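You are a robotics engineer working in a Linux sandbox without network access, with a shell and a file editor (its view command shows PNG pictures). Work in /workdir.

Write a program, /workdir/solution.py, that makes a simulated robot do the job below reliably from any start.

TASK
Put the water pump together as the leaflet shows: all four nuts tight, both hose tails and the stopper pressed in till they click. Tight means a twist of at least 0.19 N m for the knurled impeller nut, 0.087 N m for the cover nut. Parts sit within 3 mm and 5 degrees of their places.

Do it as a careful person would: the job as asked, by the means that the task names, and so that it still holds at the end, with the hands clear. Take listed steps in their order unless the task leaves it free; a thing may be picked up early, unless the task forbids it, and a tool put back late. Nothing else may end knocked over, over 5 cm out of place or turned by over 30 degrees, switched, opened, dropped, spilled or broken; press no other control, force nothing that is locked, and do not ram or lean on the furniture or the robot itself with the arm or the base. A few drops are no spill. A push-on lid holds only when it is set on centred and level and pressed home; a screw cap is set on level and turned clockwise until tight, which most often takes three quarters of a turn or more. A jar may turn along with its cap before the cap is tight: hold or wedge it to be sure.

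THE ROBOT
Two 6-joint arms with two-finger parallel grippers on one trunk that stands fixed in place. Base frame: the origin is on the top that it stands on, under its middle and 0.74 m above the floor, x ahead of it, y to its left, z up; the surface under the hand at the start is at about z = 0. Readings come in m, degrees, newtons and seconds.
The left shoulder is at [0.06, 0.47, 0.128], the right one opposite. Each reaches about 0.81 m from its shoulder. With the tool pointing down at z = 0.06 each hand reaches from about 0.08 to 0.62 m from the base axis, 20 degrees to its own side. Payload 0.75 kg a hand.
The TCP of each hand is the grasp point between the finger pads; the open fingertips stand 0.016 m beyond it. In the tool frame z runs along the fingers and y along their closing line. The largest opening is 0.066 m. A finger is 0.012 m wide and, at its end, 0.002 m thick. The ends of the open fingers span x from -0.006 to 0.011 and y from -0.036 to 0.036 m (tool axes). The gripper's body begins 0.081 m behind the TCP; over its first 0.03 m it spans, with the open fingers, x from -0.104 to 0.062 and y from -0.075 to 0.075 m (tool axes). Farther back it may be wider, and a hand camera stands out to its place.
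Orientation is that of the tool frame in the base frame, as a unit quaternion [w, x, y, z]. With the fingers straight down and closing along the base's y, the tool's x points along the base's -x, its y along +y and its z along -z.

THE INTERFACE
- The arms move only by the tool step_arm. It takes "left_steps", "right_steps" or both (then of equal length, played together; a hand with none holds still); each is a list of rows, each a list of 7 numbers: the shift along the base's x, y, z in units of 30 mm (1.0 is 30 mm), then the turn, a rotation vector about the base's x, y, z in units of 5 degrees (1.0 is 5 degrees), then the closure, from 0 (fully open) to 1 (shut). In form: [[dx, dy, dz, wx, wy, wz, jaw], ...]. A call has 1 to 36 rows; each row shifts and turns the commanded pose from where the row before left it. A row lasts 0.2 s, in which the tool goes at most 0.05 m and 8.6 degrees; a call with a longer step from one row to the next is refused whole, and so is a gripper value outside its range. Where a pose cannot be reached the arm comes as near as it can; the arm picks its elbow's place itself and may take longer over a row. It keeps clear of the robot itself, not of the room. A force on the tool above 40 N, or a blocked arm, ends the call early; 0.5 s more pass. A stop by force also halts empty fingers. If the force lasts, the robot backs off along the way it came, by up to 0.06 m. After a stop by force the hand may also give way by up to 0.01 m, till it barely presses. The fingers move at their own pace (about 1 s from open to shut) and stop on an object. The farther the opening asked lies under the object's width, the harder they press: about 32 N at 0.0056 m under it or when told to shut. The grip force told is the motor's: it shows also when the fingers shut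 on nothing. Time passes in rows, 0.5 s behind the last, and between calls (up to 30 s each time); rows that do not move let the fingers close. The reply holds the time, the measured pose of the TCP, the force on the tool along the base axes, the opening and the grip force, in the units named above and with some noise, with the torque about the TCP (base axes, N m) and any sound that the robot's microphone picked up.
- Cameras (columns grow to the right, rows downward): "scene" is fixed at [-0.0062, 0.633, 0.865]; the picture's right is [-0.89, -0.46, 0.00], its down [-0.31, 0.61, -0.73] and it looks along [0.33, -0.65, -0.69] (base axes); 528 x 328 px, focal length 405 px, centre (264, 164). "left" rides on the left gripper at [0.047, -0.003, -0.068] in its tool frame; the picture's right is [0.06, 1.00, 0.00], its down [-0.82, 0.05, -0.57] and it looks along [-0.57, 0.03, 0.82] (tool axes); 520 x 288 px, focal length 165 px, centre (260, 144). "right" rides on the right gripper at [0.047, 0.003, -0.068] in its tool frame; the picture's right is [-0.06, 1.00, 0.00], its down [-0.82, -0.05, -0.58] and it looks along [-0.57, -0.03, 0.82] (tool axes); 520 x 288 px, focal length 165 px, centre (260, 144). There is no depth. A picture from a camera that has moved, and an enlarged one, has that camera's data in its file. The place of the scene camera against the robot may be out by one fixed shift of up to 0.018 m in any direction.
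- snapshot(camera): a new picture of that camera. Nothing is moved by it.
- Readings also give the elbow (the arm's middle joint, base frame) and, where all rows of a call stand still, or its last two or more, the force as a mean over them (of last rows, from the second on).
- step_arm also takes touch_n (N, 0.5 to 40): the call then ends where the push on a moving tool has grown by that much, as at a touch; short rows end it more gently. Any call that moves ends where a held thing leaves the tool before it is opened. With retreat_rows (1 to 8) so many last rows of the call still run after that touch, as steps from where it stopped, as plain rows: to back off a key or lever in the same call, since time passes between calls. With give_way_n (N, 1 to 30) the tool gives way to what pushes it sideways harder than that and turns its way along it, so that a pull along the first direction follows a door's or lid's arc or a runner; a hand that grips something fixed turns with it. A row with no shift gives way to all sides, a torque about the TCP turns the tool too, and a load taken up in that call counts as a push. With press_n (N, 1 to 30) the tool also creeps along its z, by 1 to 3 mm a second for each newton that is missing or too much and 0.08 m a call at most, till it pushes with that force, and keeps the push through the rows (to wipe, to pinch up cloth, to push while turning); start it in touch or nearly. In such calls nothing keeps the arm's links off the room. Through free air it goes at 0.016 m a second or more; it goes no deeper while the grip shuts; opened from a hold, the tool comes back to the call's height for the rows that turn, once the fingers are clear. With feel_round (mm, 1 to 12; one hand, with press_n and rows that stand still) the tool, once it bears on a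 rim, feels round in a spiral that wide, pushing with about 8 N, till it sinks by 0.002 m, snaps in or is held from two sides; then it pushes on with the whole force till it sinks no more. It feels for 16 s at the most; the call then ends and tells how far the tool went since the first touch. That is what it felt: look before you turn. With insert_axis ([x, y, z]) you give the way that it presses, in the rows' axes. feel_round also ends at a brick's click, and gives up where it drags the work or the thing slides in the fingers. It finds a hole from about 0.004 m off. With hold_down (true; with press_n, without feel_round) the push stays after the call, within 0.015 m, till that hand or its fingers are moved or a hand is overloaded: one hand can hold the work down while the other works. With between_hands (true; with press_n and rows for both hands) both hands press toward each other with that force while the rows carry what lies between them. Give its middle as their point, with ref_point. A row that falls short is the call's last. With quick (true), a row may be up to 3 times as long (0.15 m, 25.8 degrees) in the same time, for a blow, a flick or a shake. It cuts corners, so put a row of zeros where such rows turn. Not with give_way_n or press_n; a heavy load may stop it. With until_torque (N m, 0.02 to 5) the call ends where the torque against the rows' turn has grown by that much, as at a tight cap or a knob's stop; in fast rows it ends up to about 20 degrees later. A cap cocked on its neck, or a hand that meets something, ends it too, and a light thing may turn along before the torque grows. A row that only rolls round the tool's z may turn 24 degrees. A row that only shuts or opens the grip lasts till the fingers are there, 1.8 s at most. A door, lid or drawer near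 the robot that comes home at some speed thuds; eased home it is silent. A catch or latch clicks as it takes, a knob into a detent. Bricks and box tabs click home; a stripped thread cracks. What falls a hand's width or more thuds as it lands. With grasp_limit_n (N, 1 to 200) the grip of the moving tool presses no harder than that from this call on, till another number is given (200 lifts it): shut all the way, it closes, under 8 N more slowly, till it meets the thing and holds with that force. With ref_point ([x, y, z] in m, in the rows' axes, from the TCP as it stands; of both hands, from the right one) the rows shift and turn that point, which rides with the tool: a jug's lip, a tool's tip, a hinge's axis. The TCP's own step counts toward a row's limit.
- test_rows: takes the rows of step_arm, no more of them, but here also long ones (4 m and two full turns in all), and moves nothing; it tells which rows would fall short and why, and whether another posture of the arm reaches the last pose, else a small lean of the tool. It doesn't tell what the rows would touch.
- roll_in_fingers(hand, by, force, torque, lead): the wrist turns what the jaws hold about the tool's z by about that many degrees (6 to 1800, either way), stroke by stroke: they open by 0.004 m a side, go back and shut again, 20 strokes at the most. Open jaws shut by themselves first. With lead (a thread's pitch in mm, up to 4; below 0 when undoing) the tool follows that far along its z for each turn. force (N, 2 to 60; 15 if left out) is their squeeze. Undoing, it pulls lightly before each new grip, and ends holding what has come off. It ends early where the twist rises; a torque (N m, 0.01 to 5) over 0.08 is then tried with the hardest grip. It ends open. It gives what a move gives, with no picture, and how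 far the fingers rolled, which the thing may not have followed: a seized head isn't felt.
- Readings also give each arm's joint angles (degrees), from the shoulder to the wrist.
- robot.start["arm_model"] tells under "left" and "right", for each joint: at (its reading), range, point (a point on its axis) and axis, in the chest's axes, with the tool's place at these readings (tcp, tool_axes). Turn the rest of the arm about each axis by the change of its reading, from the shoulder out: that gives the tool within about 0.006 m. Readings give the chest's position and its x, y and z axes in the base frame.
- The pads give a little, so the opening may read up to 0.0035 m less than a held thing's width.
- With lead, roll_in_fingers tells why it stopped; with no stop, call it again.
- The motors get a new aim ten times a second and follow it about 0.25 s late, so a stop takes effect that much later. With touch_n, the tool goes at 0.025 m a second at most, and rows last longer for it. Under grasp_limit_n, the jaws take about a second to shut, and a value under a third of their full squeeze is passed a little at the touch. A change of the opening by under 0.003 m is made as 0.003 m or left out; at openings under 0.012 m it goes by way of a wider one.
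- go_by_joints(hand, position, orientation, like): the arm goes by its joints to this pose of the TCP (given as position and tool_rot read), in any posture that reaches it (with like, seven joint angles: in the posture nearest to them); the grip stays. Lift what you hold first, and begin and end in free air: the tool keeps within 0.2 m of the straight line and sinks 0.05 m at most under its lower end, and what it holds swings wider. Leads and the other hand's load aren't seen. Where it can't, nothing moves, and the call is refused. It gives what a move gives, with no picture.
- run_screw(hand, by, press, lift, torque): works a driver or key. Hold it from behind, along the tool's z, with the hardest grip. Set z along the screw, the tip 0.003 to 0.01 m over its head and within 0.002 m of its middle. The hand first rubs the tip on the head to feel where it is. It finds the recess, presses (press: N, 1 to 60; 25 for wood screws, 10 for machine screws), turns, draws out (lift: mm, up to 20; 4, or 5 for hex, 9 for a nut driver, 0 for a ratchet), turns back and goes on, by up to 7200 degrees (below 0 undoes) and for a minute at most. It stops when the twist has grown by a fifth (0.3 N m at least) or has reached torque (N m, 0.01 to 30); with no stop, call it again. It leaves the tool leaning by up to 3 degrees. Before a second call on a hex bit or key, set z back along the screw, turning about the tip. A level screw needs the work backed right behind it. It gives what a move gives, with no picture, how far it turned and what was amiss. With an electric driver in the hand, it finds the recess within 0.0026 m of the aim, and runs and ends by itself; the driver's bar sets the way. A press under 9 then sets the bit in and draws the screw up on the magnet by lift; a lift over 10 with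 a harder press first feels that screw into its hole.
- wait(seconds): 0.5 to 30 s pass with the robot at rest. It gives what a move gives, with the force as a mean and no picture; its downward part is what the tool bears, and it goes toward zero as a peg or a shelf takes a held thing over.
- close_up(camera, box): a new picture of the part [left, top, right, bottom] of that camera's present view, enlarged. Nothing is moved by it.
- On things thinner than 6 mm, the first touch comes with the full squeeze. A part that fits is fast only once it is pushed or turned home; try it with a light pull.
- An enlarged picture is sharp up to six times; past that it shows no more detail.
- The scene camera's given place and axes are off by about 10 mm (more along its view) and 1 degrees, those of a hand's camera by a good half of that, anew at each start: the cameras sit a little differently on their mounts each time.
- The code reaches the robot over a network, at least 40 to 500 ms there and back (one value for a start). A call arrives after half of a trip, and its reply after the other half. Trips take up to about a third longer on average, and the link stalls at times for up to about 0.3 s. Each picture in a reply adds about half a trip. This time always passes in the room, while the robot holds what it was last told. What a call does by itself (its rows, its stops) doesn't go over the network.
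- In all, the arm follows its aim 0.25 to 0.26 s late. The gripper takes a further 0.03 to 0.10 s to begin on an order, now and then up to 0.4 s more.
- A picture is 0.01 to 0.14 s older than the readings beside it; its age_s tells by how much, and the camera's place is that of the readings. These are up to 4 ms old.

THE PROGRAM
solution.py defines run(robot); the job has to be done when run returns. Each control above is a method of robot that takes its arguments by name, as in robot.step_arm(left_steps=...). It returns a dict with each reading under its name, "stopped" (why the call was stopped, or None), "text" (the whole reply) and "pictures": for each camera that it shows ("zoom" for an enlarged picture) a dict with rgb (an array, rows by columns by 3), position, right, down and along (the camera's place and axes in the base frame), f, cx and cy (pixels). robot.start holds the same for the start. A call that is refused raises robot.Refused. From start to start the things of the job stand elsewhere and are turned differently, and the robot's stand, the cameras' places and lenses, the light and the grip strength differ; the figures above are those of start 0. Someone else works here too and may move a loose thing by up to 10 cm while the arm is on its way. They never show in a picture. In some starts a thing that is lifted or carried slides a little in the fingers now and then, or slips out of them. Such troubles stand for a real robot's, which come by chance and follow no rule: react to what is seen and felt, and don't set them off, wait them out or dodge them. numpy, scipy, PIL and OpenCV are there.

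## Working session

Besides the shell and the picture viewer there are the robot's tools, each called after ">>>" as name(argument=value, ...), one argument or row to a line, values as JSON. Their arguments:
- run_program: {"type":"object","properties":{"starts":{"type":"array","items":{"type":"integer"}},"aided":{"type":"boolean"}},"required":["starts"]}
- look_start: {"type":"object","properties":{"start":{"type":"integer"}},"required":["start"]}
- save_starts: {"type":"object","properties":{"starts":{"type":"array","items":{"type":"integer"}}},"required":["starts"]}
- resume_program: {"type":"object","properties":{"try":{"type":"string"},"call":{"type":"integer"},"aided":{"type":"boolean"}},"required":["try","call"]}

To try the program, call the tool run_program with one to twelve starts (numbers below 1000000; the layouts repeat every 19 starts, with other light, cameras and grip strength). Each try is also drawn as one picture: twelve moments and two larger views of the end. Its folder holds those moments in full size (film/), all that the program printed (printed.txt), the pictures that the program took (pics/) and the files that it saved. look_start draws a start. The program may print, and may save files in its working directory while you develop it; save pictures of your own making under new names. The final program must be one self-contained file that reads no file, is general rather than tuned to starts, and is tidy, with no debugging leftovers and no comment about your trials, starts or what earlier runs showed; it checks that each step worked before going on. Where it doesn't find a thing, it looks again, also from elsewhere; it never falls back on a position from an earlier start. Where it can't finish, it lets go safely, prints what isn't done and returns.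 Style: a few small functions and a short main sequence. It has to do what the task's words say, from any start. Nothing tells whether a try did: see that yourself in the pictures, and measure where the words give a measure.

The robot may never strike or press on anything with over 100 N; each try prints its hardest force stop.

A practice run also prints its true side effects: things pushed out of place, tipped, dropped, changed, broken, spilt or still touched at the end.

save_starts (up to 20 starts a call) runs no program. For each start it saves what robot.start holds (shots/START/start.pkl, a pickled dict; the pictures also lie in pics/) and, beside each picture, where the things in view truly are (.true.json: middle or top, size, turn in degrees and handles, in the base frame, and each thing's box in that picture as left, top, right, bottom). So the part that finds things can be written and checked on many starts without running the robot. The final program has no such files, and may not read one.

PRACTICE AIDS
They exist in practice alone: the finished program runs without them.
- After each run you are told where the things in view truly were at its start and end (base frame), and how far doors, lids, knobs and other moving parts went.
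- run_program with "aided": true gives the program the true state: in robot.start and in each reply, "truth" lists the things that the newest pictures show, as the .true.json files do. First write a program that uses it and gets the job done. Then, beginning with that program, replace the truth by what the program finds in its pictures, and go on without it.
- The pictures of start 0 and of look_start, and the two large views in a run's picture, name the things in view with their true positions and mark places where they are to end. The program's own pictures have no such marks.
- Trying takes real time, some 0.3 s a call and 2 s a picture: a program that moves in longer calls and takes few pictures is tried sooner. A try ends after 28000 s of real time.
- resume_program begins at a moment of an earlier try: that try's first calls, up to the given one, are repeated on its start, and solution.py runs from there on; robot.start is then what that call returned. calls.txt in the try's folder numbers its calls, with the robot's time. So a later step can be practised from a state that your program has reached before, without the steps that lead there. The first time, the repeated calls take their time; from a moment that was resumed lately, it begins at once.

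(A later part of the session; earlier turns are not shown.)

```bash
cd /workdir && cat src/g_handle.py src/h_main.py
```

```text
# ---------------------------------------------------------------- choosing a grip

STANDOFF, LIFT, PLAY, TOPPLE = 0.045, 0.035, 0.005, 60
Way = namedtuple("Way", "arm approach grip opening spot")


def access(bench, thing, poses, grips, gape, offsets):
    """Rates each arm and grip on the part at each pose, with the hand lifted and drawn back by each of the offsets."""
    T, widths = poses[None] @ grips[:, None], np.minimum(thing.span(grips) + gape, FULL_OPENING)
    lean, skew = angle(T[..., :3, 2], -UP), np.abs(T[..., 2, 1])
    merits = np.array([np.where((lean < 78) & (skew < 0.45), -(lean / 40) ** 2 - 8 * skew, -np.inf)] * 2)
    for (arm, merit), (lift, back), width in product(zip(bench.arms, merits), offsets, set(widths)):
        free = (merit > -np.inf) & (widths == width)[:, None]
        merit[free] += bench.merit(arm, rise(lift) @ T[free] @ rise(-back), width, [thing], thing.lever)
    return merits


def at_rest(bench, thing, T, grips, gape):
    """For each arm, grip and symmetry: how well the part can be taken from pose T, or laid there."""
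    height = bench.floor(carry(T, thing.shape.fixed[0])).min()
    poses = rise(-height * (height < 0.005)) @ T @ thing.symmetries()
    return access(bench, thing, poses, grips, gape, [(0, 0), (0, STANDOFF / 2), (0, STANDOFF), (LIFT, 0)])


def at_seat(bench, thing, grips):
    """For each arm, grip and spin: how well the part can be put on."""
    merits = access(bench, thing, thing.place @ thing.spins, grips, 0.004, [(thing.let_go * MM, 0), ((thing.entry + 30) * MM, 0)])
    lean = angle(grips[:, :3, 2], -UP)[:, None]
    return merits - np.where(lean > thing.lean + 1, np.inf, (lean / 45) ** 3)


def free_places(bench, thing):
    """Free places of the board and the table, by chance; every other one lies between the arms."""
    places = carry(bench.site, RNG.permutation(bench.ground)[:8000] * [1, 1, 0])
    places = places[(places[:, 0] > 0.11) & (np.abs(places[:, 1]) < 0.5)]
    places = places[bench.clearance(places + 0.025 * UP, [thing]) > min(thing.shape.radius + 0.02, 0.066)]
    shared = places[np.argsort(np.max([norm(places - arm.shoulder, axis=1) for arm in bench.arms], 0))]
    return np.reshape(list(zip(shared[:300:1 if thing.shape is COVER else 4], places)), (-1, 3))


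def free_spots(bench, thing):
    """Chance poses in which the part may rest. Only the cover may lie across the board's edge, which tips it.

    A flat part that lies on its head cannot be swung all the way round. It is let go at a slant, to topple onto its foot."""
    (site, middle, half), foot = bench.board, 0.87 * thing.shape.radius
    for place in free_places(bench, thing):
        local = (carry(inv(site), place) - middle)[:2]
        over_edge, axis = max(zip(np.abs(local) - half[:2], (0, 1)))
        if abs(over_edge) > (0.01 if thing.shape is COVER else foot):
            slope = np.degrees(BOARD_TOP / (foot + over_edge)) if 0 < over_edge < foot else 0
            tilt = RNG.choice([TOPPLE, TOPPLE, 180] if thing.on_its_head else thing.tilts)
            T = pose(turn=slope * np.sign(local[axis]) * np.cross(UP, site[:3, axis]))
            T = T @ spin(RNG.uniform(0, 360)) @ pose(turn=[0, tilt, 0]) @ pose(-thing.shape.middle)
            height = BOARD_TOP * (over_edge < 0) + LIFT * (tilt == TOPPLE) - carry(T, thing.shape.fixed[0])[:, 2].min()
            yield pose(place + height * UP) @ T


def ways_to_take(bench, thing):
    """The merits of all grips on the part where it lies, with the fingers' gape and slew that its corner allows."""
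    best = None
    for rank, (gape, slew) in enumerate([(12, 0), (12, 15), (12, -15), (8, 0), (14, 28), (14, -28), (5, 0)]):
        grips, cost = thing.grips(slew)
        merits = at_rest(bench, thing, thing.T, grips, gape * MM) - cost[:, None] - rank / 2
        if best is None or merits.max() > best[0].max():
            best = merits, gape * MM, slew
        if merits.max() > -8 or thing.shape is COVER:
            break
    return best


def plan(bench, thing, whim):
    """The best way to take the part, if there is any; with a spot to lay it on, if that is the better way to its seat."""
    (grips, cost), (take, gape, slew) = thing.grips(), ways_to_take(bench, thing)
    seats = at_seat(bench, thing, grips)
    takes, gives = take.max(2) + whim * RNG.normal(size=len(cost)), seats.max(2)
    options, useful = [((takes + gives).max(), takes + gives, None)], np.maximum(takes, gives).max(0) > -np.inf
    for T in free_spots(bench, thing):
        if options[0][0] > -14 or sum(option[0] > -25 for option in options) > 10:
            break
        there = np.full(take.shape, -np.inf)
        there[:, useful] = at_rest(bench, thing, T, grips[useful], 0.012)
        first, second = takes + there.max(2), (there.max(2) - cost + gives.clip(gives.max(1, keepdims=True) - 16)).max(initial=-60)
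        unsteady = abs(angle(T[:3, 2], UP) - thing.tilts[0]) > 1
        options.append((second + first.max() / 3 - 4 * unsteady, first, T @ thing.symmetries()[there.argmax(2)]))
    best, merit, spots = max(options, key=itemgetter(0))
    if best == -np.inf:
        return None
    arm, k = np.unravel_index(merit.argmax(), merit.shape)
    thing.T, thing.seat = thing.T @ thing.symmetries()[take[arm, k].argmax()], thing.seat @ thing.spins[seats[arm, k].argmax()]
    return Way(bench.arms[arm], thing.grips(slew)[0][k], grips[k], thing.span(grips[k]) + gape, None if spots is None else spots[arm, k])


# ---------------------------------------------------------------- picking and placing

def sight(bench, arm, thing, spread, tries):
    """The thing's pose in a close-up from where the hand is, and the share of its edges that were found."""
    view = look(bench, arm, thing, margin=1.5 * spread[0] * MM + 0.002)
    if thing is arm.held:
        thing.T = arm.hand @ arm.hold
    reach = view.f * spread[0] * MM / norm(thing.middle - view.T[:3, 3])
    reaches, rolls = [r for r in (24, 16, 10) if r < 2 * reach] + [6, 4, 3], thing.shape.rolls
    T, share = max((best_fit([view], thing.shape, thing.T @ spin(a), spread, tries=tries // len(rolls), reaches=reaches)
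                    for a in rolls), key=itemgetter(1))
    return T, share * (thing.mounted or thing is arm.held or likeness(view, thing.shape, T)[0] > 0.35)


def locate(bench, arm, thing, spread):
    """Looks where exactly the thing is, and seeks it more widely if it shows poorly there. The pump moves as one."""
    T, share = sight(bench, arm, thing, spread, 24)
    if share < 0.45:
        wider = sight(bench, arm, thing, 3 * spread, 72)
        T, share = wider if wider[1] > share + 0.08 or share < 0.38 else (T, share)
    if share < 0.38:
        raise Failed(f"the {thing.name} is not where it should be")
    if thing.period <= 15:
        T = pose((T - thing.T)[:3, 3]) @ aligned(thing.T, T[:3, 2])
    change = T @ inv(thing.T)
    for moved in [t for t in [bench.motor, *bench.things] if t.mounted] if thing.mounted else [thing]:
        moved.T = change @ moved.T


def locate_base(bench, arm, thing, spread=doubt(3, 0.7, 0.3, 1)):
    """Looks where the part's seat is. The cover shows better than the studs, but has some play on them."""
    locate(bench, arm, thing.landmark or thing.base, spread)
    if thing.landmark:
        T, share = sight(bench, arm, thing.base, doubt(1.2, 0.1, 0.05, 0.3), 16)
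        thing.base.T = T if share > 0.55 else thing.base.T


def check_hold(bench, arm, spread=doubt(3, 2, 5, 3)):
    """Sees how the part sits in the fingers."""
    thing = arm.held
    if not arm.holding:
        raise Failed(f"the {thing.name} is not in the fingers")
    thing.T = arm.hand @ arm.hold
    locate(bench, arm, thing, spread)
    arm.hold = inv(arm.hand) @ thing.T


def pick(bench, thing, way):
    """Takes the part, after two looks on the way there, and lifts it. A grip that fails is shunned from then on."""
    arm, way.arm.adrift = way.arm, True
    arm.open(way.opening)
    bench.go(arm, thing.T @ way.approach @ rise(-STANDOFF))
    locate(bench, arm, thing, doubt(5, 3, 3, 5))
    bench.balked.append(thing.T @ way.approach)
    arm.arrive(thing.T @ way.approach @ rise(-0.02), within=(arm.width - thing.span(way.grip)) / 4 / MM, depth=4)
    locate(bench, arm, thing, doubt(3, 2, 2, 2))
    arm.arrive(thing.T @ way.approach, within=0.7, depth=1)
    arm.shut(thing.force)
    arm.held, arm.hold, arm.source = thing, inv(arm.hand) @ thing.T @ way.approach @ inv(way.grip), arm.hand
    arm.glide(rise(LIFT) @ arm.hand, 5)
    check_hold(bench, arm)
    bench.balked.pop()


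def touch_down(arm, way, beyond=3.5):
    """Lowers the hand onto what should lie so many mm below, with a light push, or till it is well beyond that."""
    level = arm.hand[2, 3] / MM - way
    for push, force in zip((way - 1, 3, 2, 2, 2, 2, 2), (9, 9, 9, 6, 5, 4, 3)):
        arm.sink(push)
        if arm.hand[2, 3] / MM < level - beyond or arm.force[2] > force:
            break


def release(arm):
    """Lets go, and draws the hand up and a little back."""
    thing = arm.held
    thing.T = arm.hand @ arm.hold
    arm.relax()
    arm.open(thing.span(inv(arm.hold)) + (0.004 if thing.let_go else 0.007))
    arm.held = None
    arm.glide(rise(0.025) @ arm.hand @ rise(-0.005), 5)


def set_down(bench, arm, T):
    """Lays the held part on the table, with the hand at pose T."""
    bench.go(arm, rise(LIFT) @ T)
    arm.arrive(rise(0.005) @ T, within=3, depth=2.5)
    touch_down(arm, gap(T, arm.hand)[2])
    release(arm)


def rake(bench, thing):
    """Pushes a part along the floor with the shut fingers, out of a corner in which no hand can take it."""
    heading, lean, roll = np.array(list(product(range(0, 360, 20), (10, 20, 30, 40), range(0, 360, 20)))).T
    poses, behind, options = pose(thing.middle) @ leaning(heading, lean, roll), thing.shape.radius + 0.009, []
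    for arm in bench.arms:
        tips = poses[np.argsort(bench.merit(arm, poses, 0, [thing]))[-60:]]
        for course in ray(np.arange(0, 360, 10)):
            start, end, goal = pose(-behind * course) @ tips, pose(0.05 * course) @ tips, thing.middle + [(0.05 + behind) * course]
            merit = sum(bench.merit(arm, T, 0, [thing]) for T in (rise(LIFT) @ start, start, tips, end))
            options.append((merit.max() + 100 * bench.clearance(goal, [thing])[0], arm, start[merit.argmax()], end[merit.argmax()]))
    merit, arm, start, end = max(options, key=itemgetter(0))
    if merit > -np.inf:
        arm.open(0)
        bench.go(arm, rise(LIFT) @ start)
        arm.arrive(start)
        arm.glide(end, 2)


def fetch(bench, thing, whim):
    """Gets the part into a hand that can put it on."""
    for _ in range(5):
        way, settles = plan(bench, thing, whim), thing.on_its_head or thing.shape is COVER
        if way is None:
            rake(bench, thing)
            raise Failed(f"no hand can take the {thing.name}")
        pick(bench, thing, way)
        if way.spot is None:
            return way.arm
        set_down(bench, way.arm, way.spot @ inv(way.arm.hold))
        if settles:
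            thing.lose()
            find_again(bench, thing, way.spot[:3, 3])
    raise Failed(f"the {thing.name} does not come to lie well")


def line_up(bench, arm, thing):
    """Brings the held part over its seat, and looks at both. The cover hides the motor, which is seen from beside it."""
    def over(height):
        return thing.place @ rise((thing.entry + height) * MM) @ inv(arm.hold)
    if thing.shape is COVER:
        aside = pose(ray(np.arange(0, 360, 20)) * 0.11) @ over(35)
        seen = carry(inv(aside @ arm.lens), [thing.base.middle])[:, 0]
        aside = aside[(bench.merit(arm, aside, arm.width) > -np.inf) & (np.abs(seen[:, 1] / seen[:, 2]) < 0.5)]
        bench.go(arm, min(aside, key=lambda T: norm(T[:3, 3] - arm.shoulder)))
        locate_base(bench, arm, thing, doubt(3, 0.3, 0.15, 1))
    bench.go(arm, over(30))
    arm.glide(over(15))
    check_hold(bench, arm)
    if thing.shape is not COVER:
        locate_base(bench, arm, thing)


def probe(bench, arm, thing, shift):
    """Sets the held part down lightly, so many mm off where its seat seems to be; tells whether it went in."""
    slope = arm.rates(arm.hold)[1, :3]
    hover = pose((shift + 4 * slope / slope[2]) * MM) @ thing.place @ rise(thing.entry * MM)
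    arm.arrive(hover @ inv(arm.hold), arm.hold, 0.3, 1.8)
    touch_down(arm, gap(thing.place, arm.hand @ arm.hold)[2] - thing.entry, thing.bite + 1)
    if gap(thing.place, arm.hand @ arm.hold)[2] < thing.entry - thing.bite:
        check_hold(bench, arm, doubt(1, 1, 3, 2))
    off = gap(thing.place, arm.hand @ arm.hold)
    return off[2] < thing.entry - thing.bite and norm(off[:2]) < 4


def put_on(bench, arm, thing):
    """Threads the held part onto its seat, as far as it goes with a light push, and lets go.

    A camera tells depth poorly, so the tries are spread along its line of sight."""
    for tries, depth in enumerate([-0.5, -1.5, 0.5, -2.5, 1.5, 0, -1, 1, -2, -3] * 3):
        if tries % 5 == 0:
            line_up(bench, arm, thing)
        way = (arm.hand @ arm.hold)[:3, 3] - (arm.hand @ arm.lens)[:3, 3]
        way = way / norm(way) * [1, 1, 0]
        if probe(bench, arm, thing, depth * way * norm(way) ** 2 + RNG.normal(size=3) * [1, 1, 0] * min(tries / 15, 0.6)):
            for level in [*np.arange(thing.entry - 10, thing.let_go + 1, -9), thing.let_go - 1]:
                goal = thing.place @ rise(level * MM) @ inv(arm.hold)
                goal[:2, 3] = arm.hand[:2, 3]
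                if gap(goal, arm.hand)[2] > 3 and arm.glide(goal, 3)[2] < -4:
                    break
            thing.mounted = True
            return release(arm)
        arm.glide(thing.place @ rise((thing.entry + 15) * MM) @ inv(arm.hold), 3)
    raise Failed(f"the {thing.name} does not go on")


# ---------------------------------------------------------------- making fast

def see_on_seat(bench, arm, thing):
    """Looks how a part that was put on stands over its seat; it may be cocked."""
    view = look(bench, arm, thing, thing.place @ rise(thing.entry * MM / 2), thing.entry * MM / 3 + 0.003)
    T, share = max((fit([view], thing.shape, thing.place @ rise(h * MM) @ spin(a), doubt(0.7, 2, 1.5, 4), reaches=(10, 6, 4, 3))
                    for h in np.arange(-1, thing.entry + 3, 1.5) for a in thing.shape.rolls), key=itemgetter(1))
    for _ in range(3):
        if share < 0.6:
            T, share = best_fit([view], thing.shape, T, doubt(1.5, 2, 8, 4), tries=25, reaches=(10, 6, 4, 3))
    if share < 0.5 or norm(gap(thing.place, T)[:2]) > 6:
        raise Failed(f"the {thing.name} is not on the pump")
    thing.T = T


def inspect(bench, thing):
    """Takes a slanting look at a part that was put on. If it shows from no side, it has come off."""
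    for whim in (0, 2, 3, 4):
        arm = take_view(bench, carry(thing.place, thing.shape.middle), 0.15, whim, slant=45)
        with suppress(Failed):
            locate_base(bench, arm, thing)
            return see_on_seat(bench, arm, thing)
    thing.mounted = False
    raise Failed(f"the {thing.name} is not on the pump")


def close_in(bench, arm, thing, hand):
    """Brings the hand, given in the part's frame, over a part that was put on. Gives its pose for the part when home."""
    bench.go(arm, thing.place @ rise(thing.height * MM + 0.045) @ hand)
    locate_base(bench, arm, thing)
    arm.arrive(thing.place @ rise(thing.height * MM + 0.03) @ hand, depth=4)
    with suppress(Failed):
        see_on_seat(bench, arm, thing)
    return pose((thing.middle - carry(thing.place, thing.shape.middle)) * [1, 1, 0]) @ thing.place @ hand


def stroke_plan(bench, nut):
    """The arm, the hand's pose on the nut in the middle of a stroke, and the stroke's angle that turn it best."""
    rolls, options = np.arange(0, 360, 4), []
    for arm, (heading, lean) in product(bench.arms, [(0, 0), *product(range(0, 360, 30), (5, 10, 15, 20))]):
        off_axis = arm.frames(arm.trim)[1][:3, 3] * [0.25, 0.25, 0]
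        T = rise(nut.thread.height * MM) @ leaning(heading, lean, rolls) @ pose(off_axis + [0, 0, 0.003])
        merit = bench.merit(arm, nut.place @ T, nut.width + PLAY, [nut])
        for half in range(4, nut.thread.stroke // 8 + 1):
            worst = np.min([np.roll(merit, i) for i in range(-half, half + 1)], 0)
            options.append((worst.max() + 1.2 * half - lean / 5, arm, T[worst.argmax()], 8 * half))
    best = max(options, key=itemgetter(0))
    if best[0] == -np.inf:
        raise Failed(f"no hand has room to turn the {nut.name}")
    return best[1:]


def turn(arm, nut, rows, force):
    """Plays rows that end with the nut in the fingers; gives the twist."""
    arm.play(rows, grasp_limit_n=force)
    if arm.width < 0.7 * nut.width:
        raise Failed(f"the fingers have slipped off the {nut.name}")
    return arm.twist


def creep(arm):
    """How far (mm) the hand has crept off its aim, across the fingers."""
    return abs(carry(inv(arm.hand), arm.hands(arm.aim)[0, :3, 3])[0]) / MM


def new_grip(arm, nut, back):
    """Rows that let go of the nut, roll back and shut again. A hand that has crept off it first comes at it anew."""
    if creep(arm) > 3:
        aim = arm.hands(arm.aim)[0]
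        arm.open(nut.width + PLAY)
        arm.glide(rise(0.012) @ aim)
        arm.arrive(aim, within=0.7)
    return arm.jaw_row(nut.width + PLAY) + arm.level_rows() + arm.roll_rows(-back) + arm.jaw_row(0)


def tighten(arm, nut, stroke):
    """Turns the nut on in small steps with the hardest grip; tells whether three strokes have well passed its twist.

    What the fingers add by binding as they roll is taken off the reading. A stroke ends as they begin to skid."""
    turned, firm = stroke, []
    while len(firm) < 20 and sum(firm[-4:]) < 3:
        rows, peak = new_grip(arm, nut, turned), 0
        for turned in range(8, stroke + 1, 8):
            share = (turn(arm, nut, rows + arm.roll_rows(8), 200) - (turned - 8) / 800) / nut.thread.twist
            rows, peak = [], max(peak, share)
            if share > 2.2 or peak > max(1.45, share + 0.4) or creep(arm) > 4:
                break
        firm.append(peak > 1.45)
    arm.play(arm.jaw_row(nut.width + PLAY) + arm.roll_rows(stroke / 2 - turned))
    return sum(firm[-4:]) >= 3


def screw(bench, nut):
    """Runs a nut that stands on its thread down by short strokes; tells whether it then got tight.

    Each stroke turns it a fifth more than the hand rolls, as the fingers square up its flats."""
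    arm, middle, stroke = stroke_plan(bench, nut)
    arm.open(nut.width + 0.015)
    home = close_in(bench, arm, nut, middle)
    arm.open(nut.width + PLAY + 0.002)
    arm.arrive(home, within=0.7)
    arm.play(arm.roll_rows(stroke / 2))
    for left in range(int((nut.height + 1.2) / nut.thread.pitch * 360 / (1.2 * stroke)), 0, -1):
        twist = turn(arm, nut, new_grip(arm, nut, stroke) + arm.roll_rows(stroke), nut.thread.grip)
        if left < 15 and (twist > 0.21 or creep(arm) > 3):
            break
    tight = tighten(arm, nut, stroke)
    arm.glide(rise(0.035) @ home, 5)
    return tight


def press_plan(bench, thing):
    """The arm, and the pose of its fingertips on the part, that press it most squarely."""
    top, opening = np.multiply(thing.top, MM)
    heading, lean = np.array(list(product(range(0, 360, 15), (0, 8, -8, 16, -16, 24, -24, 32, -32)))).T
    tips = rise(top) @ leaning(heading, lean) @ pose(np.outer(-2 * np.sign(lean), [MM, 0, 0]))
    merits = [sum(bench.merit(arm, thing.place @ rise(h) @ tips, opening, [thing, bench.motor]) for h in (0, thing.height * MM + 0.04))
              - np.abs(lean) / 4 for arm in bench.arms]
    if np.max(merits) == -np.inf:
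        raise Failed(f"no hand has room to press the {thing.name}")
    which, best = np.unravel_index(np.argmax(merits), np.shape(merits))
    return bench.arms[which], tips[best]


def press(bench, thing):
    """Pushes a part home with the fingertips, giving way sideways; tells whether it clicked or the push was firm.

    A seal that has jammed askew on the shaft is pushed on its high side."""
    arm, tips = press_plan(bench, thing)
    arm.open(thing.top[1] * MM)
    high_side = -0.012 * thing.T[:3, 2] * [1, 1, 0] * (thing.shape is SEAL and thing.height < 20)
    home = pose(high_side) @ close_in(bench, arm, thing, tips)
    aim, force, clicks = (thing.height + 4) * UP, np.zeros(3), arm.clicks
    arm.arrive(pose(aim * MM) @ home, within=0.8, depth=2.5)
    with suppress(HeldUp):
        while force[2] < thing.push and aim[2] > -50 and arm.clicks == clicks:
            aim += np.r_[0.12 * force[:2] * (force[2] > 10), -np.clip((thing.push + 2 - force[2]) / 3.5, 1.5, 6)]
            arm.glide(pose(aim * MM) @ home, 2)
            force = arm.force
    arm.glide(rise(thing.height * MM + 0.035) @ home, 3)
    return aim[2] > -50 or arm.clicks > clicks


def secure(bench, thing):
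    """Screws or presses a part that was put on till it sits on its seat, and fast if it has to be."""
    fast = not (thing.thread or thing.tight_fit)
    for tries in range(5):
        inspect(bench, thing)
        if fast and thing.height < thing.slack + 0.3 * max(tries - 1, 0):
            for under in thing.bears_on:
                under.T = under.place
            return
        fast = (screw if thing.thread else press)(bench, thing)
    raise Failed(f"the {thing.name} does not go home")



# ---------------------------------------------------------------- the job

def come_clear(bench, arm):
    """After a mishap: draws the hand up from what it is near, and lays what it still holds back, or else straight down."""
    arm.relax()
    if not arm.holding:
        if arm.held:
            arm.held.T, arm.held = arm.hand @ arm.hold, None
        arm.open(arm.width + 0.005)
    with suppress(Failed):
        for _ in range(5):
            if bench.room(arm, arm.hand, arm.width, load=True)[0] < 0.012:
                arm.glide(rise(0.015) @ arm.hand @ rise(-0.003), 3)
    if arm.held:
        with suppress(Failed, GiveUp):
            set_down(bench, arm, arm.source)
    if arm.held:
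        for _ in range(80):
            if bench.room(arm, arm.hand, arm.width, load=True)[0] > 0.003 and arm.force[2] < 12:
                arm.sink(4)
        release(arm)


def clear_both(bench, troubles):
    for arm in bench.arms:
        with suppress(troubles):
            come_clear(bench, arm)


def prepare(bench, troubles):
    """Gets its bearings and finds the parts; after a mishap, begins anew."""
    for attempt in range(3):
        try:
            get_bearings(bench, attempt)
            return survey(bench, attempt)
        except troubles as trouble:
            reason = trouble
            clear_both(bench, troubles)
    raise Failed(reason)


def install(bench, thing, troubles):
    """Fetches one part, puts it on and makes it fast; after a mishap, looks where it is and tries again."""
    near = bench.motor.middle
    for attempt in range(10):
        try:
            if not thing.mounted:
                if attempt in (4, 7):
                    survey(bench, whim=1)
                find_again(bench, thing, near)
                put_on(bench, fetch(bench, thing, whim=min(attempt / 3, 2)), thing)
            return secure(bench, thing)
        except troubles as trouble:
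            reason, slipped = trouble, any(arm.held and not arm.holding for arm in bench.arms)
            clear_both(bench, troubles)
            if slipped and norm(gap(thing.place, thing.T)[:2]) < 10:
                thing.mounted = True
            if not thing.mounted and thing.T is not None:
                near = thing.middle
                thing.lose()
    raise Failed(reason)


def run(robot):
    bench, troubles = Bench(robot), (Failed, robot.Refused, ValueError)
    to_do = list(bench.things)
    try:
        prepare(bench, troubles)
        while to_do:
            install(bench, to_do[0], troubles)
            to_do.pop(0)
    except (GiveUp, *troubles) as trouble:
        print(f"Stopped, as {trouble}. Not done: {', '.join(thing.name for thing in to_do)}.")
    for arm in bench.arms:
        with suppress(GiveUp, *troubles):
            come_clear(bench, arm)
            bench.park(arm)
```

```bash
cd /workdir && cat src/d_arm.py src/e_plan.py
```

```text
# ---------------------------------------------------------------- one arm

SAG = np.array([0, -2.1, -0.4, 0, 0, 0])
FRICTION = np.array([0.08, 1.3, 0.58, 0.1, 0.15, 0.1])
TIP = np.array([2.5, 0, 16, 0, 0, 0])


class Arm:
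    """One arm. The hand's frame lies between the fingertips; the trim makes up for what the motors misread."""

    def __init__(self, robot, side):
        self.robot, self.side, start = robot, side, robot.start
        self.shoulder = np.add(start["chest position"], start["arm_model"][side]["point"][1])
        self.read(start)
        picture = start["pictures"][side]
        self.mount = inv(self.tool) @ self.camera_pose(picture)
        self.focal, self.frame = picture["f"], np.array(picture["rgb"].shape[1::-1])
        self.command, self.aim, self.bias, self.way = self.q, self.q, np.zeros(6), np.zeros(6)
        self.trim, self.lens, self.other, self.jaw, self.adrift, self.clicks = np.zeros(14), None, None, 0.0, True, 0
        self.held, self.hold, self.source, self.sightings = None, None, None, []

    def read(self, reply):
        self.reply, self.width = reply, reply[self.side + "_width"]
        w, x, y, z = reply[self.side + "_tool_rot"]
        self.tool = pose(reply[self.side + "_position"], Rotation.from_quat([x, y, z, w]).as_rotvec(degrees=True))
        self.q = backward(pose(-self.shoulder) @ self.tool)[0]

    @staticmethod
    def camera_pose(picture):
        axes = np.c_[picture["right"], picture["down"], picture["along"]]
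        return pose(picture["position"], Rotation.from_matrix(axes).as_rotvec(degrees=True))

    def frames(self, trim):
        return pose(self.shoulder + trim[11:] * MM), nudge(np.eye(4), TIP + trim[5:11]), np.r_[trim[:5], 0]

    def hands(self, q, trim=None):
        """True poses of the hand at rows of joint readings."""
        base, tip, offset = self.frames(self.trim if trim is None else trim)
        return base @ forward(q + offset)[2] @ tip

    def joints(self, T):
        """Joint readings at which the hand truly has these poses."""
        base, tip, offset = self.frames(self.trim)
        return backward(inv(base) @ T @ inv(tip)) - offset

    def reach(self, T):
        """Joint readings for one pose; where that is too far off, with the hand leant outward as little as need be."""
        hinge = np.cross(ray(bearing(T[:3, 3] - self.shoulder)), UP)
        q = self.joints(nudge(T, np.outer(np.arange(0, 25, 0.25), np.r_[0, 0, 0, hinge])))
        return q[np.argmax(q[:, 2] > JOINT_LOW[2])]

    @property
    def hand(self):
        return self.hands(self.q)[0]

    @property
    def holding(self):
        return bool(self.held) and abs(self.width - self.held.span(inv(self.hold)) + 0.0015) < 0.004

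    def nearest(self, poses):
        return poses[np.abs(self.joints(poses) - self.q).sum(1).argmin()]

    def rows(self, commands):
        """Joint commands as rows, split where a row would be too long."""
        rows = []
        for q in commands:
            step = gap(*forward([self.command, q])[2])
            only_roll = np.abs(q - self.command)[:5].max() < 1e-6
            count = int(max(norm(step[:3]) / 42, norm(step[3:]) / (22 if only_roll else 7.8))) + 1
            T, self.command = forward(np.linspace(self.command, q, count + 1))[2], q
            rows += [[*row, self.jaw] for row in (gap(T[:-1], T[1:]) / [30, 30, 30, 5, 5, 5]).tolist()]
        return rows

    def jaw_row(self, width):
        self.jaw = float(np.clip(1 - width / FULL_OPENING, 0, 1))
        return [[0.0] * 6 + [self.jaw]]

    def play(self, rows, **options):
        for i in range(0, len(rows), 36):
            self.read(self.robot.step_arm(**{self.side + "_steps": rows[i:i + 36]}, **options))
            self.clicks += any(sound in str(self.reply.get("heard")) for sound in ("click", "snap"))
            if self.reply["stopped"] or "out of reach" in self.reply["text"]:
                for arm in (self, self.other):
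                    arm.read(self.reply)
                    arm.aim, arm.bias, arm.way, arm.adrift = arm.q, np.zeros(6), np.zeros(6), True
                    arm.command = arm.lead(arm.q)
                if any(word in str(self.reply["stopped"]) for word in ("force", "blocked")):
                    raise HeldUp(f"the {self.side} arm was held up")
                raise Failed(f"the {self.side} hand lost its hold or fell short")

    def anchor(self):
        """Rows only tell steps; this sets the commanded pose itself, so that it is known. Needs free air."""
        T = pose(self.shoulder) @ forward(self.command)[2][0]
        x, y, z, w = Rotation.from_matrix(T[:3, :3]).as_quat().tolist()
        with suppress(self.robot.Refused):
            self.read(self.robot.go_by_joints(hand=self.side, position=T[:3, 3].tolist(), orientation=[w, x, y, z],
                                              like=list(self.reply[self.side + "_joint angles"])))
            self.adrift = False

    def lead(self, q):
        """The command that brings the joints to q against gravity, and against friction the way they move."""
        elbow, wrist, T = forward(q)
        load = np.hypot(*(0.4 * elbow + 0.6 * wrist + 0.6 * T[:, :3, 3])[0, :2])
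        return q + self.bias + SAG * [1, load, 1, 1, 1, 1] + self.way * FRICTION * [1, load + 0.3, 1, 1, 1, 1]

    def drive(self, path, settle=False):
        """Leads the joints along the path. Settling takes the push against friction off again, so that they hold still."""
        commands, turned = [], self.aim
        for q in path:
            moved = np.abs(q - turned) > 0.08
            self.way, turned = np.where(moved, np.sign(q - turned), self.way), np.where(moved, q, turned)
            commands.append(self.lead(q))
        self.aim = path[-1]
        if settle:
            self.way = np.zeros(6)
            commands += [commands[-1]] * 2 + [self.lead(self.aim)] * 2
        self.play(self.rows(commands))

    def steps(self, a, b, pace):
        """The straight joint path from one posture to another, in steps of a row at this share of the full pace."""
        way = norm(gap(*self.hands(np.array([a, b])))[:3])
        return np.linspace(a, b, int(max(way / 26, np.abs(b - a).max() / 6) / pace) + 2)[1:]

    def line(self, start, end, pace):
        """The joint path that takes the hand straight from one pose to another by at most so many mm a row."""
        step = gap(start, end)
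        count = int(max(norm(step[:3]), 3 * norm(step[3:])) / pace) + 1
        path = np.array([self.reach(nudge(start, step * (i + 1) / count)) for i in range(count)])
        if joint_room(path).min() < -3 or np.abs(np.diff([*self.joints(start), *path], axis=0)).max() > 40:
            raise Failed(f"the {self.side} arm does not reach")
        return list(path)

    def glide(self, T, pace=4):
        """Moves the hand straight to pose T; gives what is left of the way."""
        self.drive(self.line(self.hands(self.aim)[0], T, pace))
        return gap(self.hand, T)

    def rates(self, point):
        """How a point that rides with the hand moves for a degree of each joint."""
        at, *moved = self.hands(self.q + np.r_[[np.zeros(6)], np.eye(6) * 0.1]) @ point
        return gap(at, np.array(moved)) * 10

    def arrive(self, T, point=np.eye(4), within=1.0, depth=1.0):
        """Glides to pose T, till a point that rides with the hand is in its place.

        The joints stick and slip in small moves, so a miss is mended by a new run-up. The shoulder and the pan may
        not move at all; half of their error is left to the other joints."""
        back, weight = gap(T, self.hands(self.aim)[0])[:3], np.array([1, 1, 1, 0.05, 0.05, 0.5])
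        back = pose(back / norm(back) * 0.012) @ T
        self.drive(self.line(self.hands(self.aim)[0], T, 3), settle=True)
        for tries in range(24):
            miss, rates = gap(self.hand @ point, T @ point), self.rates(point)
            aside = norm((miss - rates[1] * miss[2] / rates[1, 2])[:2])
            if aside < within + 0.025 * tries and abs(miss[2]) < depth + 0.08 * tries + max(self.force[2] - 5, 0) / 4:
                return
            if tries > 7 and norm(miss[:3]) > 7 or tries > 1 and norm(miss[:3]) > 3.5 and norm(self.force) > 20:
                break
            outer = np.linalg.lstsq((rates[2:] * weight).T, miss * weight)[0]
            self.bias = np.clip(self.bias + (self.aim - self.q + np.r_[0, 0, outer]) / min(2.5 + tries, 6), -1.5, 1.5)
            self.drive(self.line(T, back, 6) + self.line(back, T, 3), settle=True)
        if norm(gap(self.hand @ point, T @ point)[:3]) > 3.5:
            raise Failed(f"the {self.side} hand does not get to its place")

    def sink(self, depth):
        """Lowers the hand by so many mm with the shoulder alone, so that no other joint slips."""
        step = np.eye(6)[1] * depth / -self.rates(np.eye(4))[1, 2]
        self.drive(self.aim + np.outer([0.25, 0.5, 0.75, 1], step))

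    def relax(self):
        """Commands the joints to where they are, so that the hand does not push."""
        self.aim, self.bias, self.way = self.q, np.zeros(6), np.zeros(6)
        self.play(self.rows([self.lead(self.q)]))

    def level_rows(self):
        """A row in which the shoulder works the hand back to the height of its aim, from where the work has drawn it."""
        error = np.eye(6)[1] * gap(self.hand, self.hands(self.aim)[0])[2] / self.rates(np.eye(4))[1, 2]
        self.bias = np.clip(self.bias + 0.3 * error, -1.5, 1.5)
        return self.rows([self.lead(self.aim) + np.clip(2.5 * error, -1, 1.5)])

    def roll_rows(self, degrees):
        """Rows that turn the last joint alone."""
        self.aim = self.aim + np.eye(6)[5] * degrees
        return self.rows([self.command + np.eye(6)[5] * degrees] * 2)

    def open(self, width):
        self.play(self.jaw_row(width))

    def shut(self, force):
        self.play(self.jaw_row(0) * 2, grasp_limit_n=force)

    @property
    def force(self):
        return np.array(self.reply[self.side + "_force"])

    @property
    def twist(self):
        return -np.dot(self.reply[self.side + "_torque"], self.tool[:3, 2])

    def view(self, point, radius):
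        """An enlarged picture of the ball round a point of the room."""
        seen = carry(inv(self.hand @ self.lens), point)
        size, depth = self.frame, max(seen[2], 0.02)
        half = size / size[1] * np.clip(self.focal * radius * norm(seen) / depth ** 2, 24, size[1] / 2)
        centre = np.clip(self.focal * seen[:2] / depth + size / 2, half, size - half)
        box = np.clip(np.round([*centre - half, *centre + half]), 0, [*size, *size]).astype(int).tolist()
        picture = self.robot.close_up(camera=self.side, box=box)["pictures"]["zoom"]
        self.q = backward(pose(-self.shoulder) @ self.camera_pose(picture) @ inv(self.mount))[0]
        view = View(picture, self.hand @ self.lens, [planes @ inv(self.hand) for planes in finger_planes(self.width)])
        view.q = self.q
        return view

    def learn_lens(self):
        """Finds how the camera sits against the fingers, from a wide and a close picture of them."""
        self.lens = inv(nudge(np.eye(4), TIP)) @ self.mount
        for width, radius, tries in ((0.03, 0.042, 400), (FULL_OPENING, 0.033, 10)):
            self.play(self.jaw_row(width) * 3)
            view = self.view(self.hand[:3, 3], radius)
            view.T, view.fingers = self.lens, []
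            T, share = best_fit([view], finger_edges(self.width), np.eye(4), doubt(10, 10, 0.35, 0.35), tries, reaches=WIDE)
            self.lens = inv(T) @ self.lens
        if share < 0.6:
            raise Failed(f"the {self.side} camera does not show its fingers")


# ---------------------------------------------------------------- the bench, and ways through it

TRUNK = Shape((0, 0, 0, "0 0 any, 68 0 any, 68 70 any, 35 70 any, 35 900 any, 0 900"))
ARM_BASE = Shape((0, 0, 0, "0 0 any, 108 0 any, 108 25 any, 75 25 any, 75 85 any, 98 85 any, 98 235 any, 0 235"))
MOTOR_BOXES = [((0, 0, -0.119), (0.07, 0.07, 0.006)), ((-0.055, 0, -0.06), (0.025, 0.035, 0.03))]


def box_distance(points, T, middle, half):
    return (np.abs(carry(inv(T), points) - middle) - half).max(1)


class Bench:
    """All that is known of the work place. Boxes are (pose, middle, half size), balls (x, y, z, radius)."""

    def __init__(self, robot):
        self.arms, self.motor = [Arm(robot, side) for side in ("left", "right")], Thing("motor", MOTOR, mounted=True, period=360)
        self.arms[0].other, self.arms[1].other = self.arms[::-1]
        self.things, self.site, self.bumps, self.balked = pump_parts(self.motor), np.eye(4), 0, []
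        self.board, self.leaflet, self.balls, self.ground = None, None, np.zeros((0, 4)), np.zeros((0, 3))

    def solids(self, skip=()):
        skip = [*skip, *[arm.held for arm in self.arms]]
        body = [] if self.motor.T is None else [(MOTOR_BODY, self.motor.T)]
        return body + [(t.shape, t.T) for t in [self.motor, *self.things] if t.T is not None and t not in skip]

    def clearance(self, points, skip=()):
        """How far points are from all that stands on the table."""
        d, boxes = np.full(len(points), 0.07), [self.leaflet] if self.leaflet else []
        if self.motor.T is not None:
            boxes += [(self.motor.T, *box) for box in MOTOR_BOXES]
        for shape, T in self.solids(skip) + [(TRUNK, np.eye(4))] + [(ARM_BASE, pose(a.shoulder * [1, 1, 0])) for a in self.arms]:
            near = np.flatnonzero(((points - carry(T, shape.middle)) ** 2).sum(1) < (shape.radius + 0.06) ** 2)
            d[near] = np.minimum(d[near], shape.distance(carry(inv(T), points[near])))
        low = np.flatnonzero(points[:, 2] < 0.08)
        d[low] = np.minimum(d[low], (cdist(points[low], self.balls[:, :3]) - self.balls[:, 3]).min(1, initial=1))
        return np.min([d] + [box_distance(points, *box) for box in boxes], 0)

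    def floor(self, points):
        """How far points are from the table and the board."""
        return np.minimum(points[:, 2], box_distance(points, *self.board) if self.board else points[:, 2] - BOARD_TOP)

    def room(self, arm, T, width, skip=(), load=False):
        """The least clearance (m) of hand, forearm and load at each pose of the hand."""
        T, points = T.reshape(-1, 4, 4), hand_points(width)
        if load and arm.held:
            outline = carry(arm.hold, arm.held.shape.fixed[0][::5])
            points = np.r_[points, np.c_[outline, np.zeros(len(outline))]]
        elbow, wrist, _ = forward(arm.joints(T))
        links = arm.shoulder + np.stack([wrist + (elbow - wrist) * u for u in (0, 0.2, 0.4)], 1)
        world = np.concatenate([carry(T, points[:, :3]), links], 1).reshape(-1, 3)
        d = np.minimum(self.clearance(world, skip), self.floor(world))
        return (d.reshape(len(T), -1) - np.r_[points[:, 3], [0.035] * 3]).min(1)

    def merit(self, arm, T, width, skip=(), easy_lever=Thing.lever):
        """Rates poses of the hand by their clearance, joint room, strain and earlier failures; at -inf they are unfit."""
        shape, T = T.shape[:-2], T.reshape(-1, 4, 4)
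        q, room = arm.joints(T), np.zeros(len(T))
        slack, strain = joint_room(q), (lever(q) - easy_lever).clip(0) / 0.025
        for some in np.array_split(np.flatnonzero(slack > 2), len(T) // 400 + 1):
            if len(some):
                room[some] = self.room(arm, T[some], width, skip) / MM
        balked = sum(norm(((T - tried) @ rise(-0.06))[:, :3, 3], axis=1) < 0.025 for tried in self.balked)
        cost = 2 / np.maximum(room, 0.1) + 12 / np.maximum(slack, 1) + strain ** 3 + 4 * balked
        return np.where(room > 0.6, -cost, -np.inf).reshape(shape)

    def passable(self, arm, a, b, ends, margin):
        """Whether the arm keeps this margin between two postures, or less near the ends of its way, and bears its load."""
        path = np.r_[ends, arm.steps(a, b, 0.5)]
        T, levers = arm.hands(path), lever(path)
        if arm.held and levers.max() > max(arm.held.lever + 0.02, *levers[:2]) + 0.008:
            return False
        room = self.room(arm, T, arm.width, load=True)
        return np.all(room > (room[:2] + 10 * margin * cdist(T[:, :3, 3], T[:2, :3, 3])).min(1).clip(max=margin) - 0.004)

    def route(self, arm, q):
        """The corners of a free way to these joint angles. Branches grow upward from both ends till two can be joined."""
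        ends, trees = np.array([arm.aim, q]), ([[arm.aim]], [[q]])
        for tries in range(800):
            margin, spread = np.interp(tries, [100, 300, 700], [0.025, 0.013, 0.008]), min(2 + tries / 6, 16)
            if self.passable(arm, trees[0][-1][-1], trees[1][-1][-1], ends, margin):
                return trees[0][-1] + trees[1][-1][::-1]
            for tree in trees:
                branch = tree[int(len(tree) * RNG.random() ** 4)]
                swing = RNG.normal(size=6) * [1, 0, 1, 0.5, 1, 2] * RNG.random() - RNG.uniform(0, 2.5) * np.eye(6)[1]
                corner = np.clip(branch[-1] + spread * swing, JOINT_LOW, JOINT_HIGH)
                if self.passable(arm, branch[-1], corner, ends, margin):
                    tree.append([*branch, corner])
        self.balked += list(arm.hands(ends))
        raise Failed(f"there is no free way for the {arm.side} arm")

    def travel(self, arm, q):
        """Takes the arm to these joint angles."""
        corners = self.route(arm, q)
        path = np.concatenate([arm.steps(a, b, 0.55 if arm.held else 1) for a, b in zip(corners, corners[1:])])
        arm.bias = np.zeros(6)
        try:
            arm.drive(path)
        except HeldUp as trouble:
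            self.bumps += 1
            raise (Failed if self.bumps < 6 else GiveUp)(trouble)
        if arm.adrift or np.any(np.abs(arm.aim - arm.q) > [0.6, 1.5, 1.5, 0.6, 0.8, 0.6]):
            arm.anchor()

    def park(self, arm):
        self.travel(arm, np.array([np.copysign(12, arm.shoulder[1]), -22, 92, 0, 95, 0]))

    def go(self, arm, T):
        """Takes this hand to pose T, and the other one out of its way."""
        if arm.other.q[0] * np.sign(arm.other.shoulder[1]) < 8:
            self.park(arm.other)
        self.travel(arm, arm.reach(T))
```

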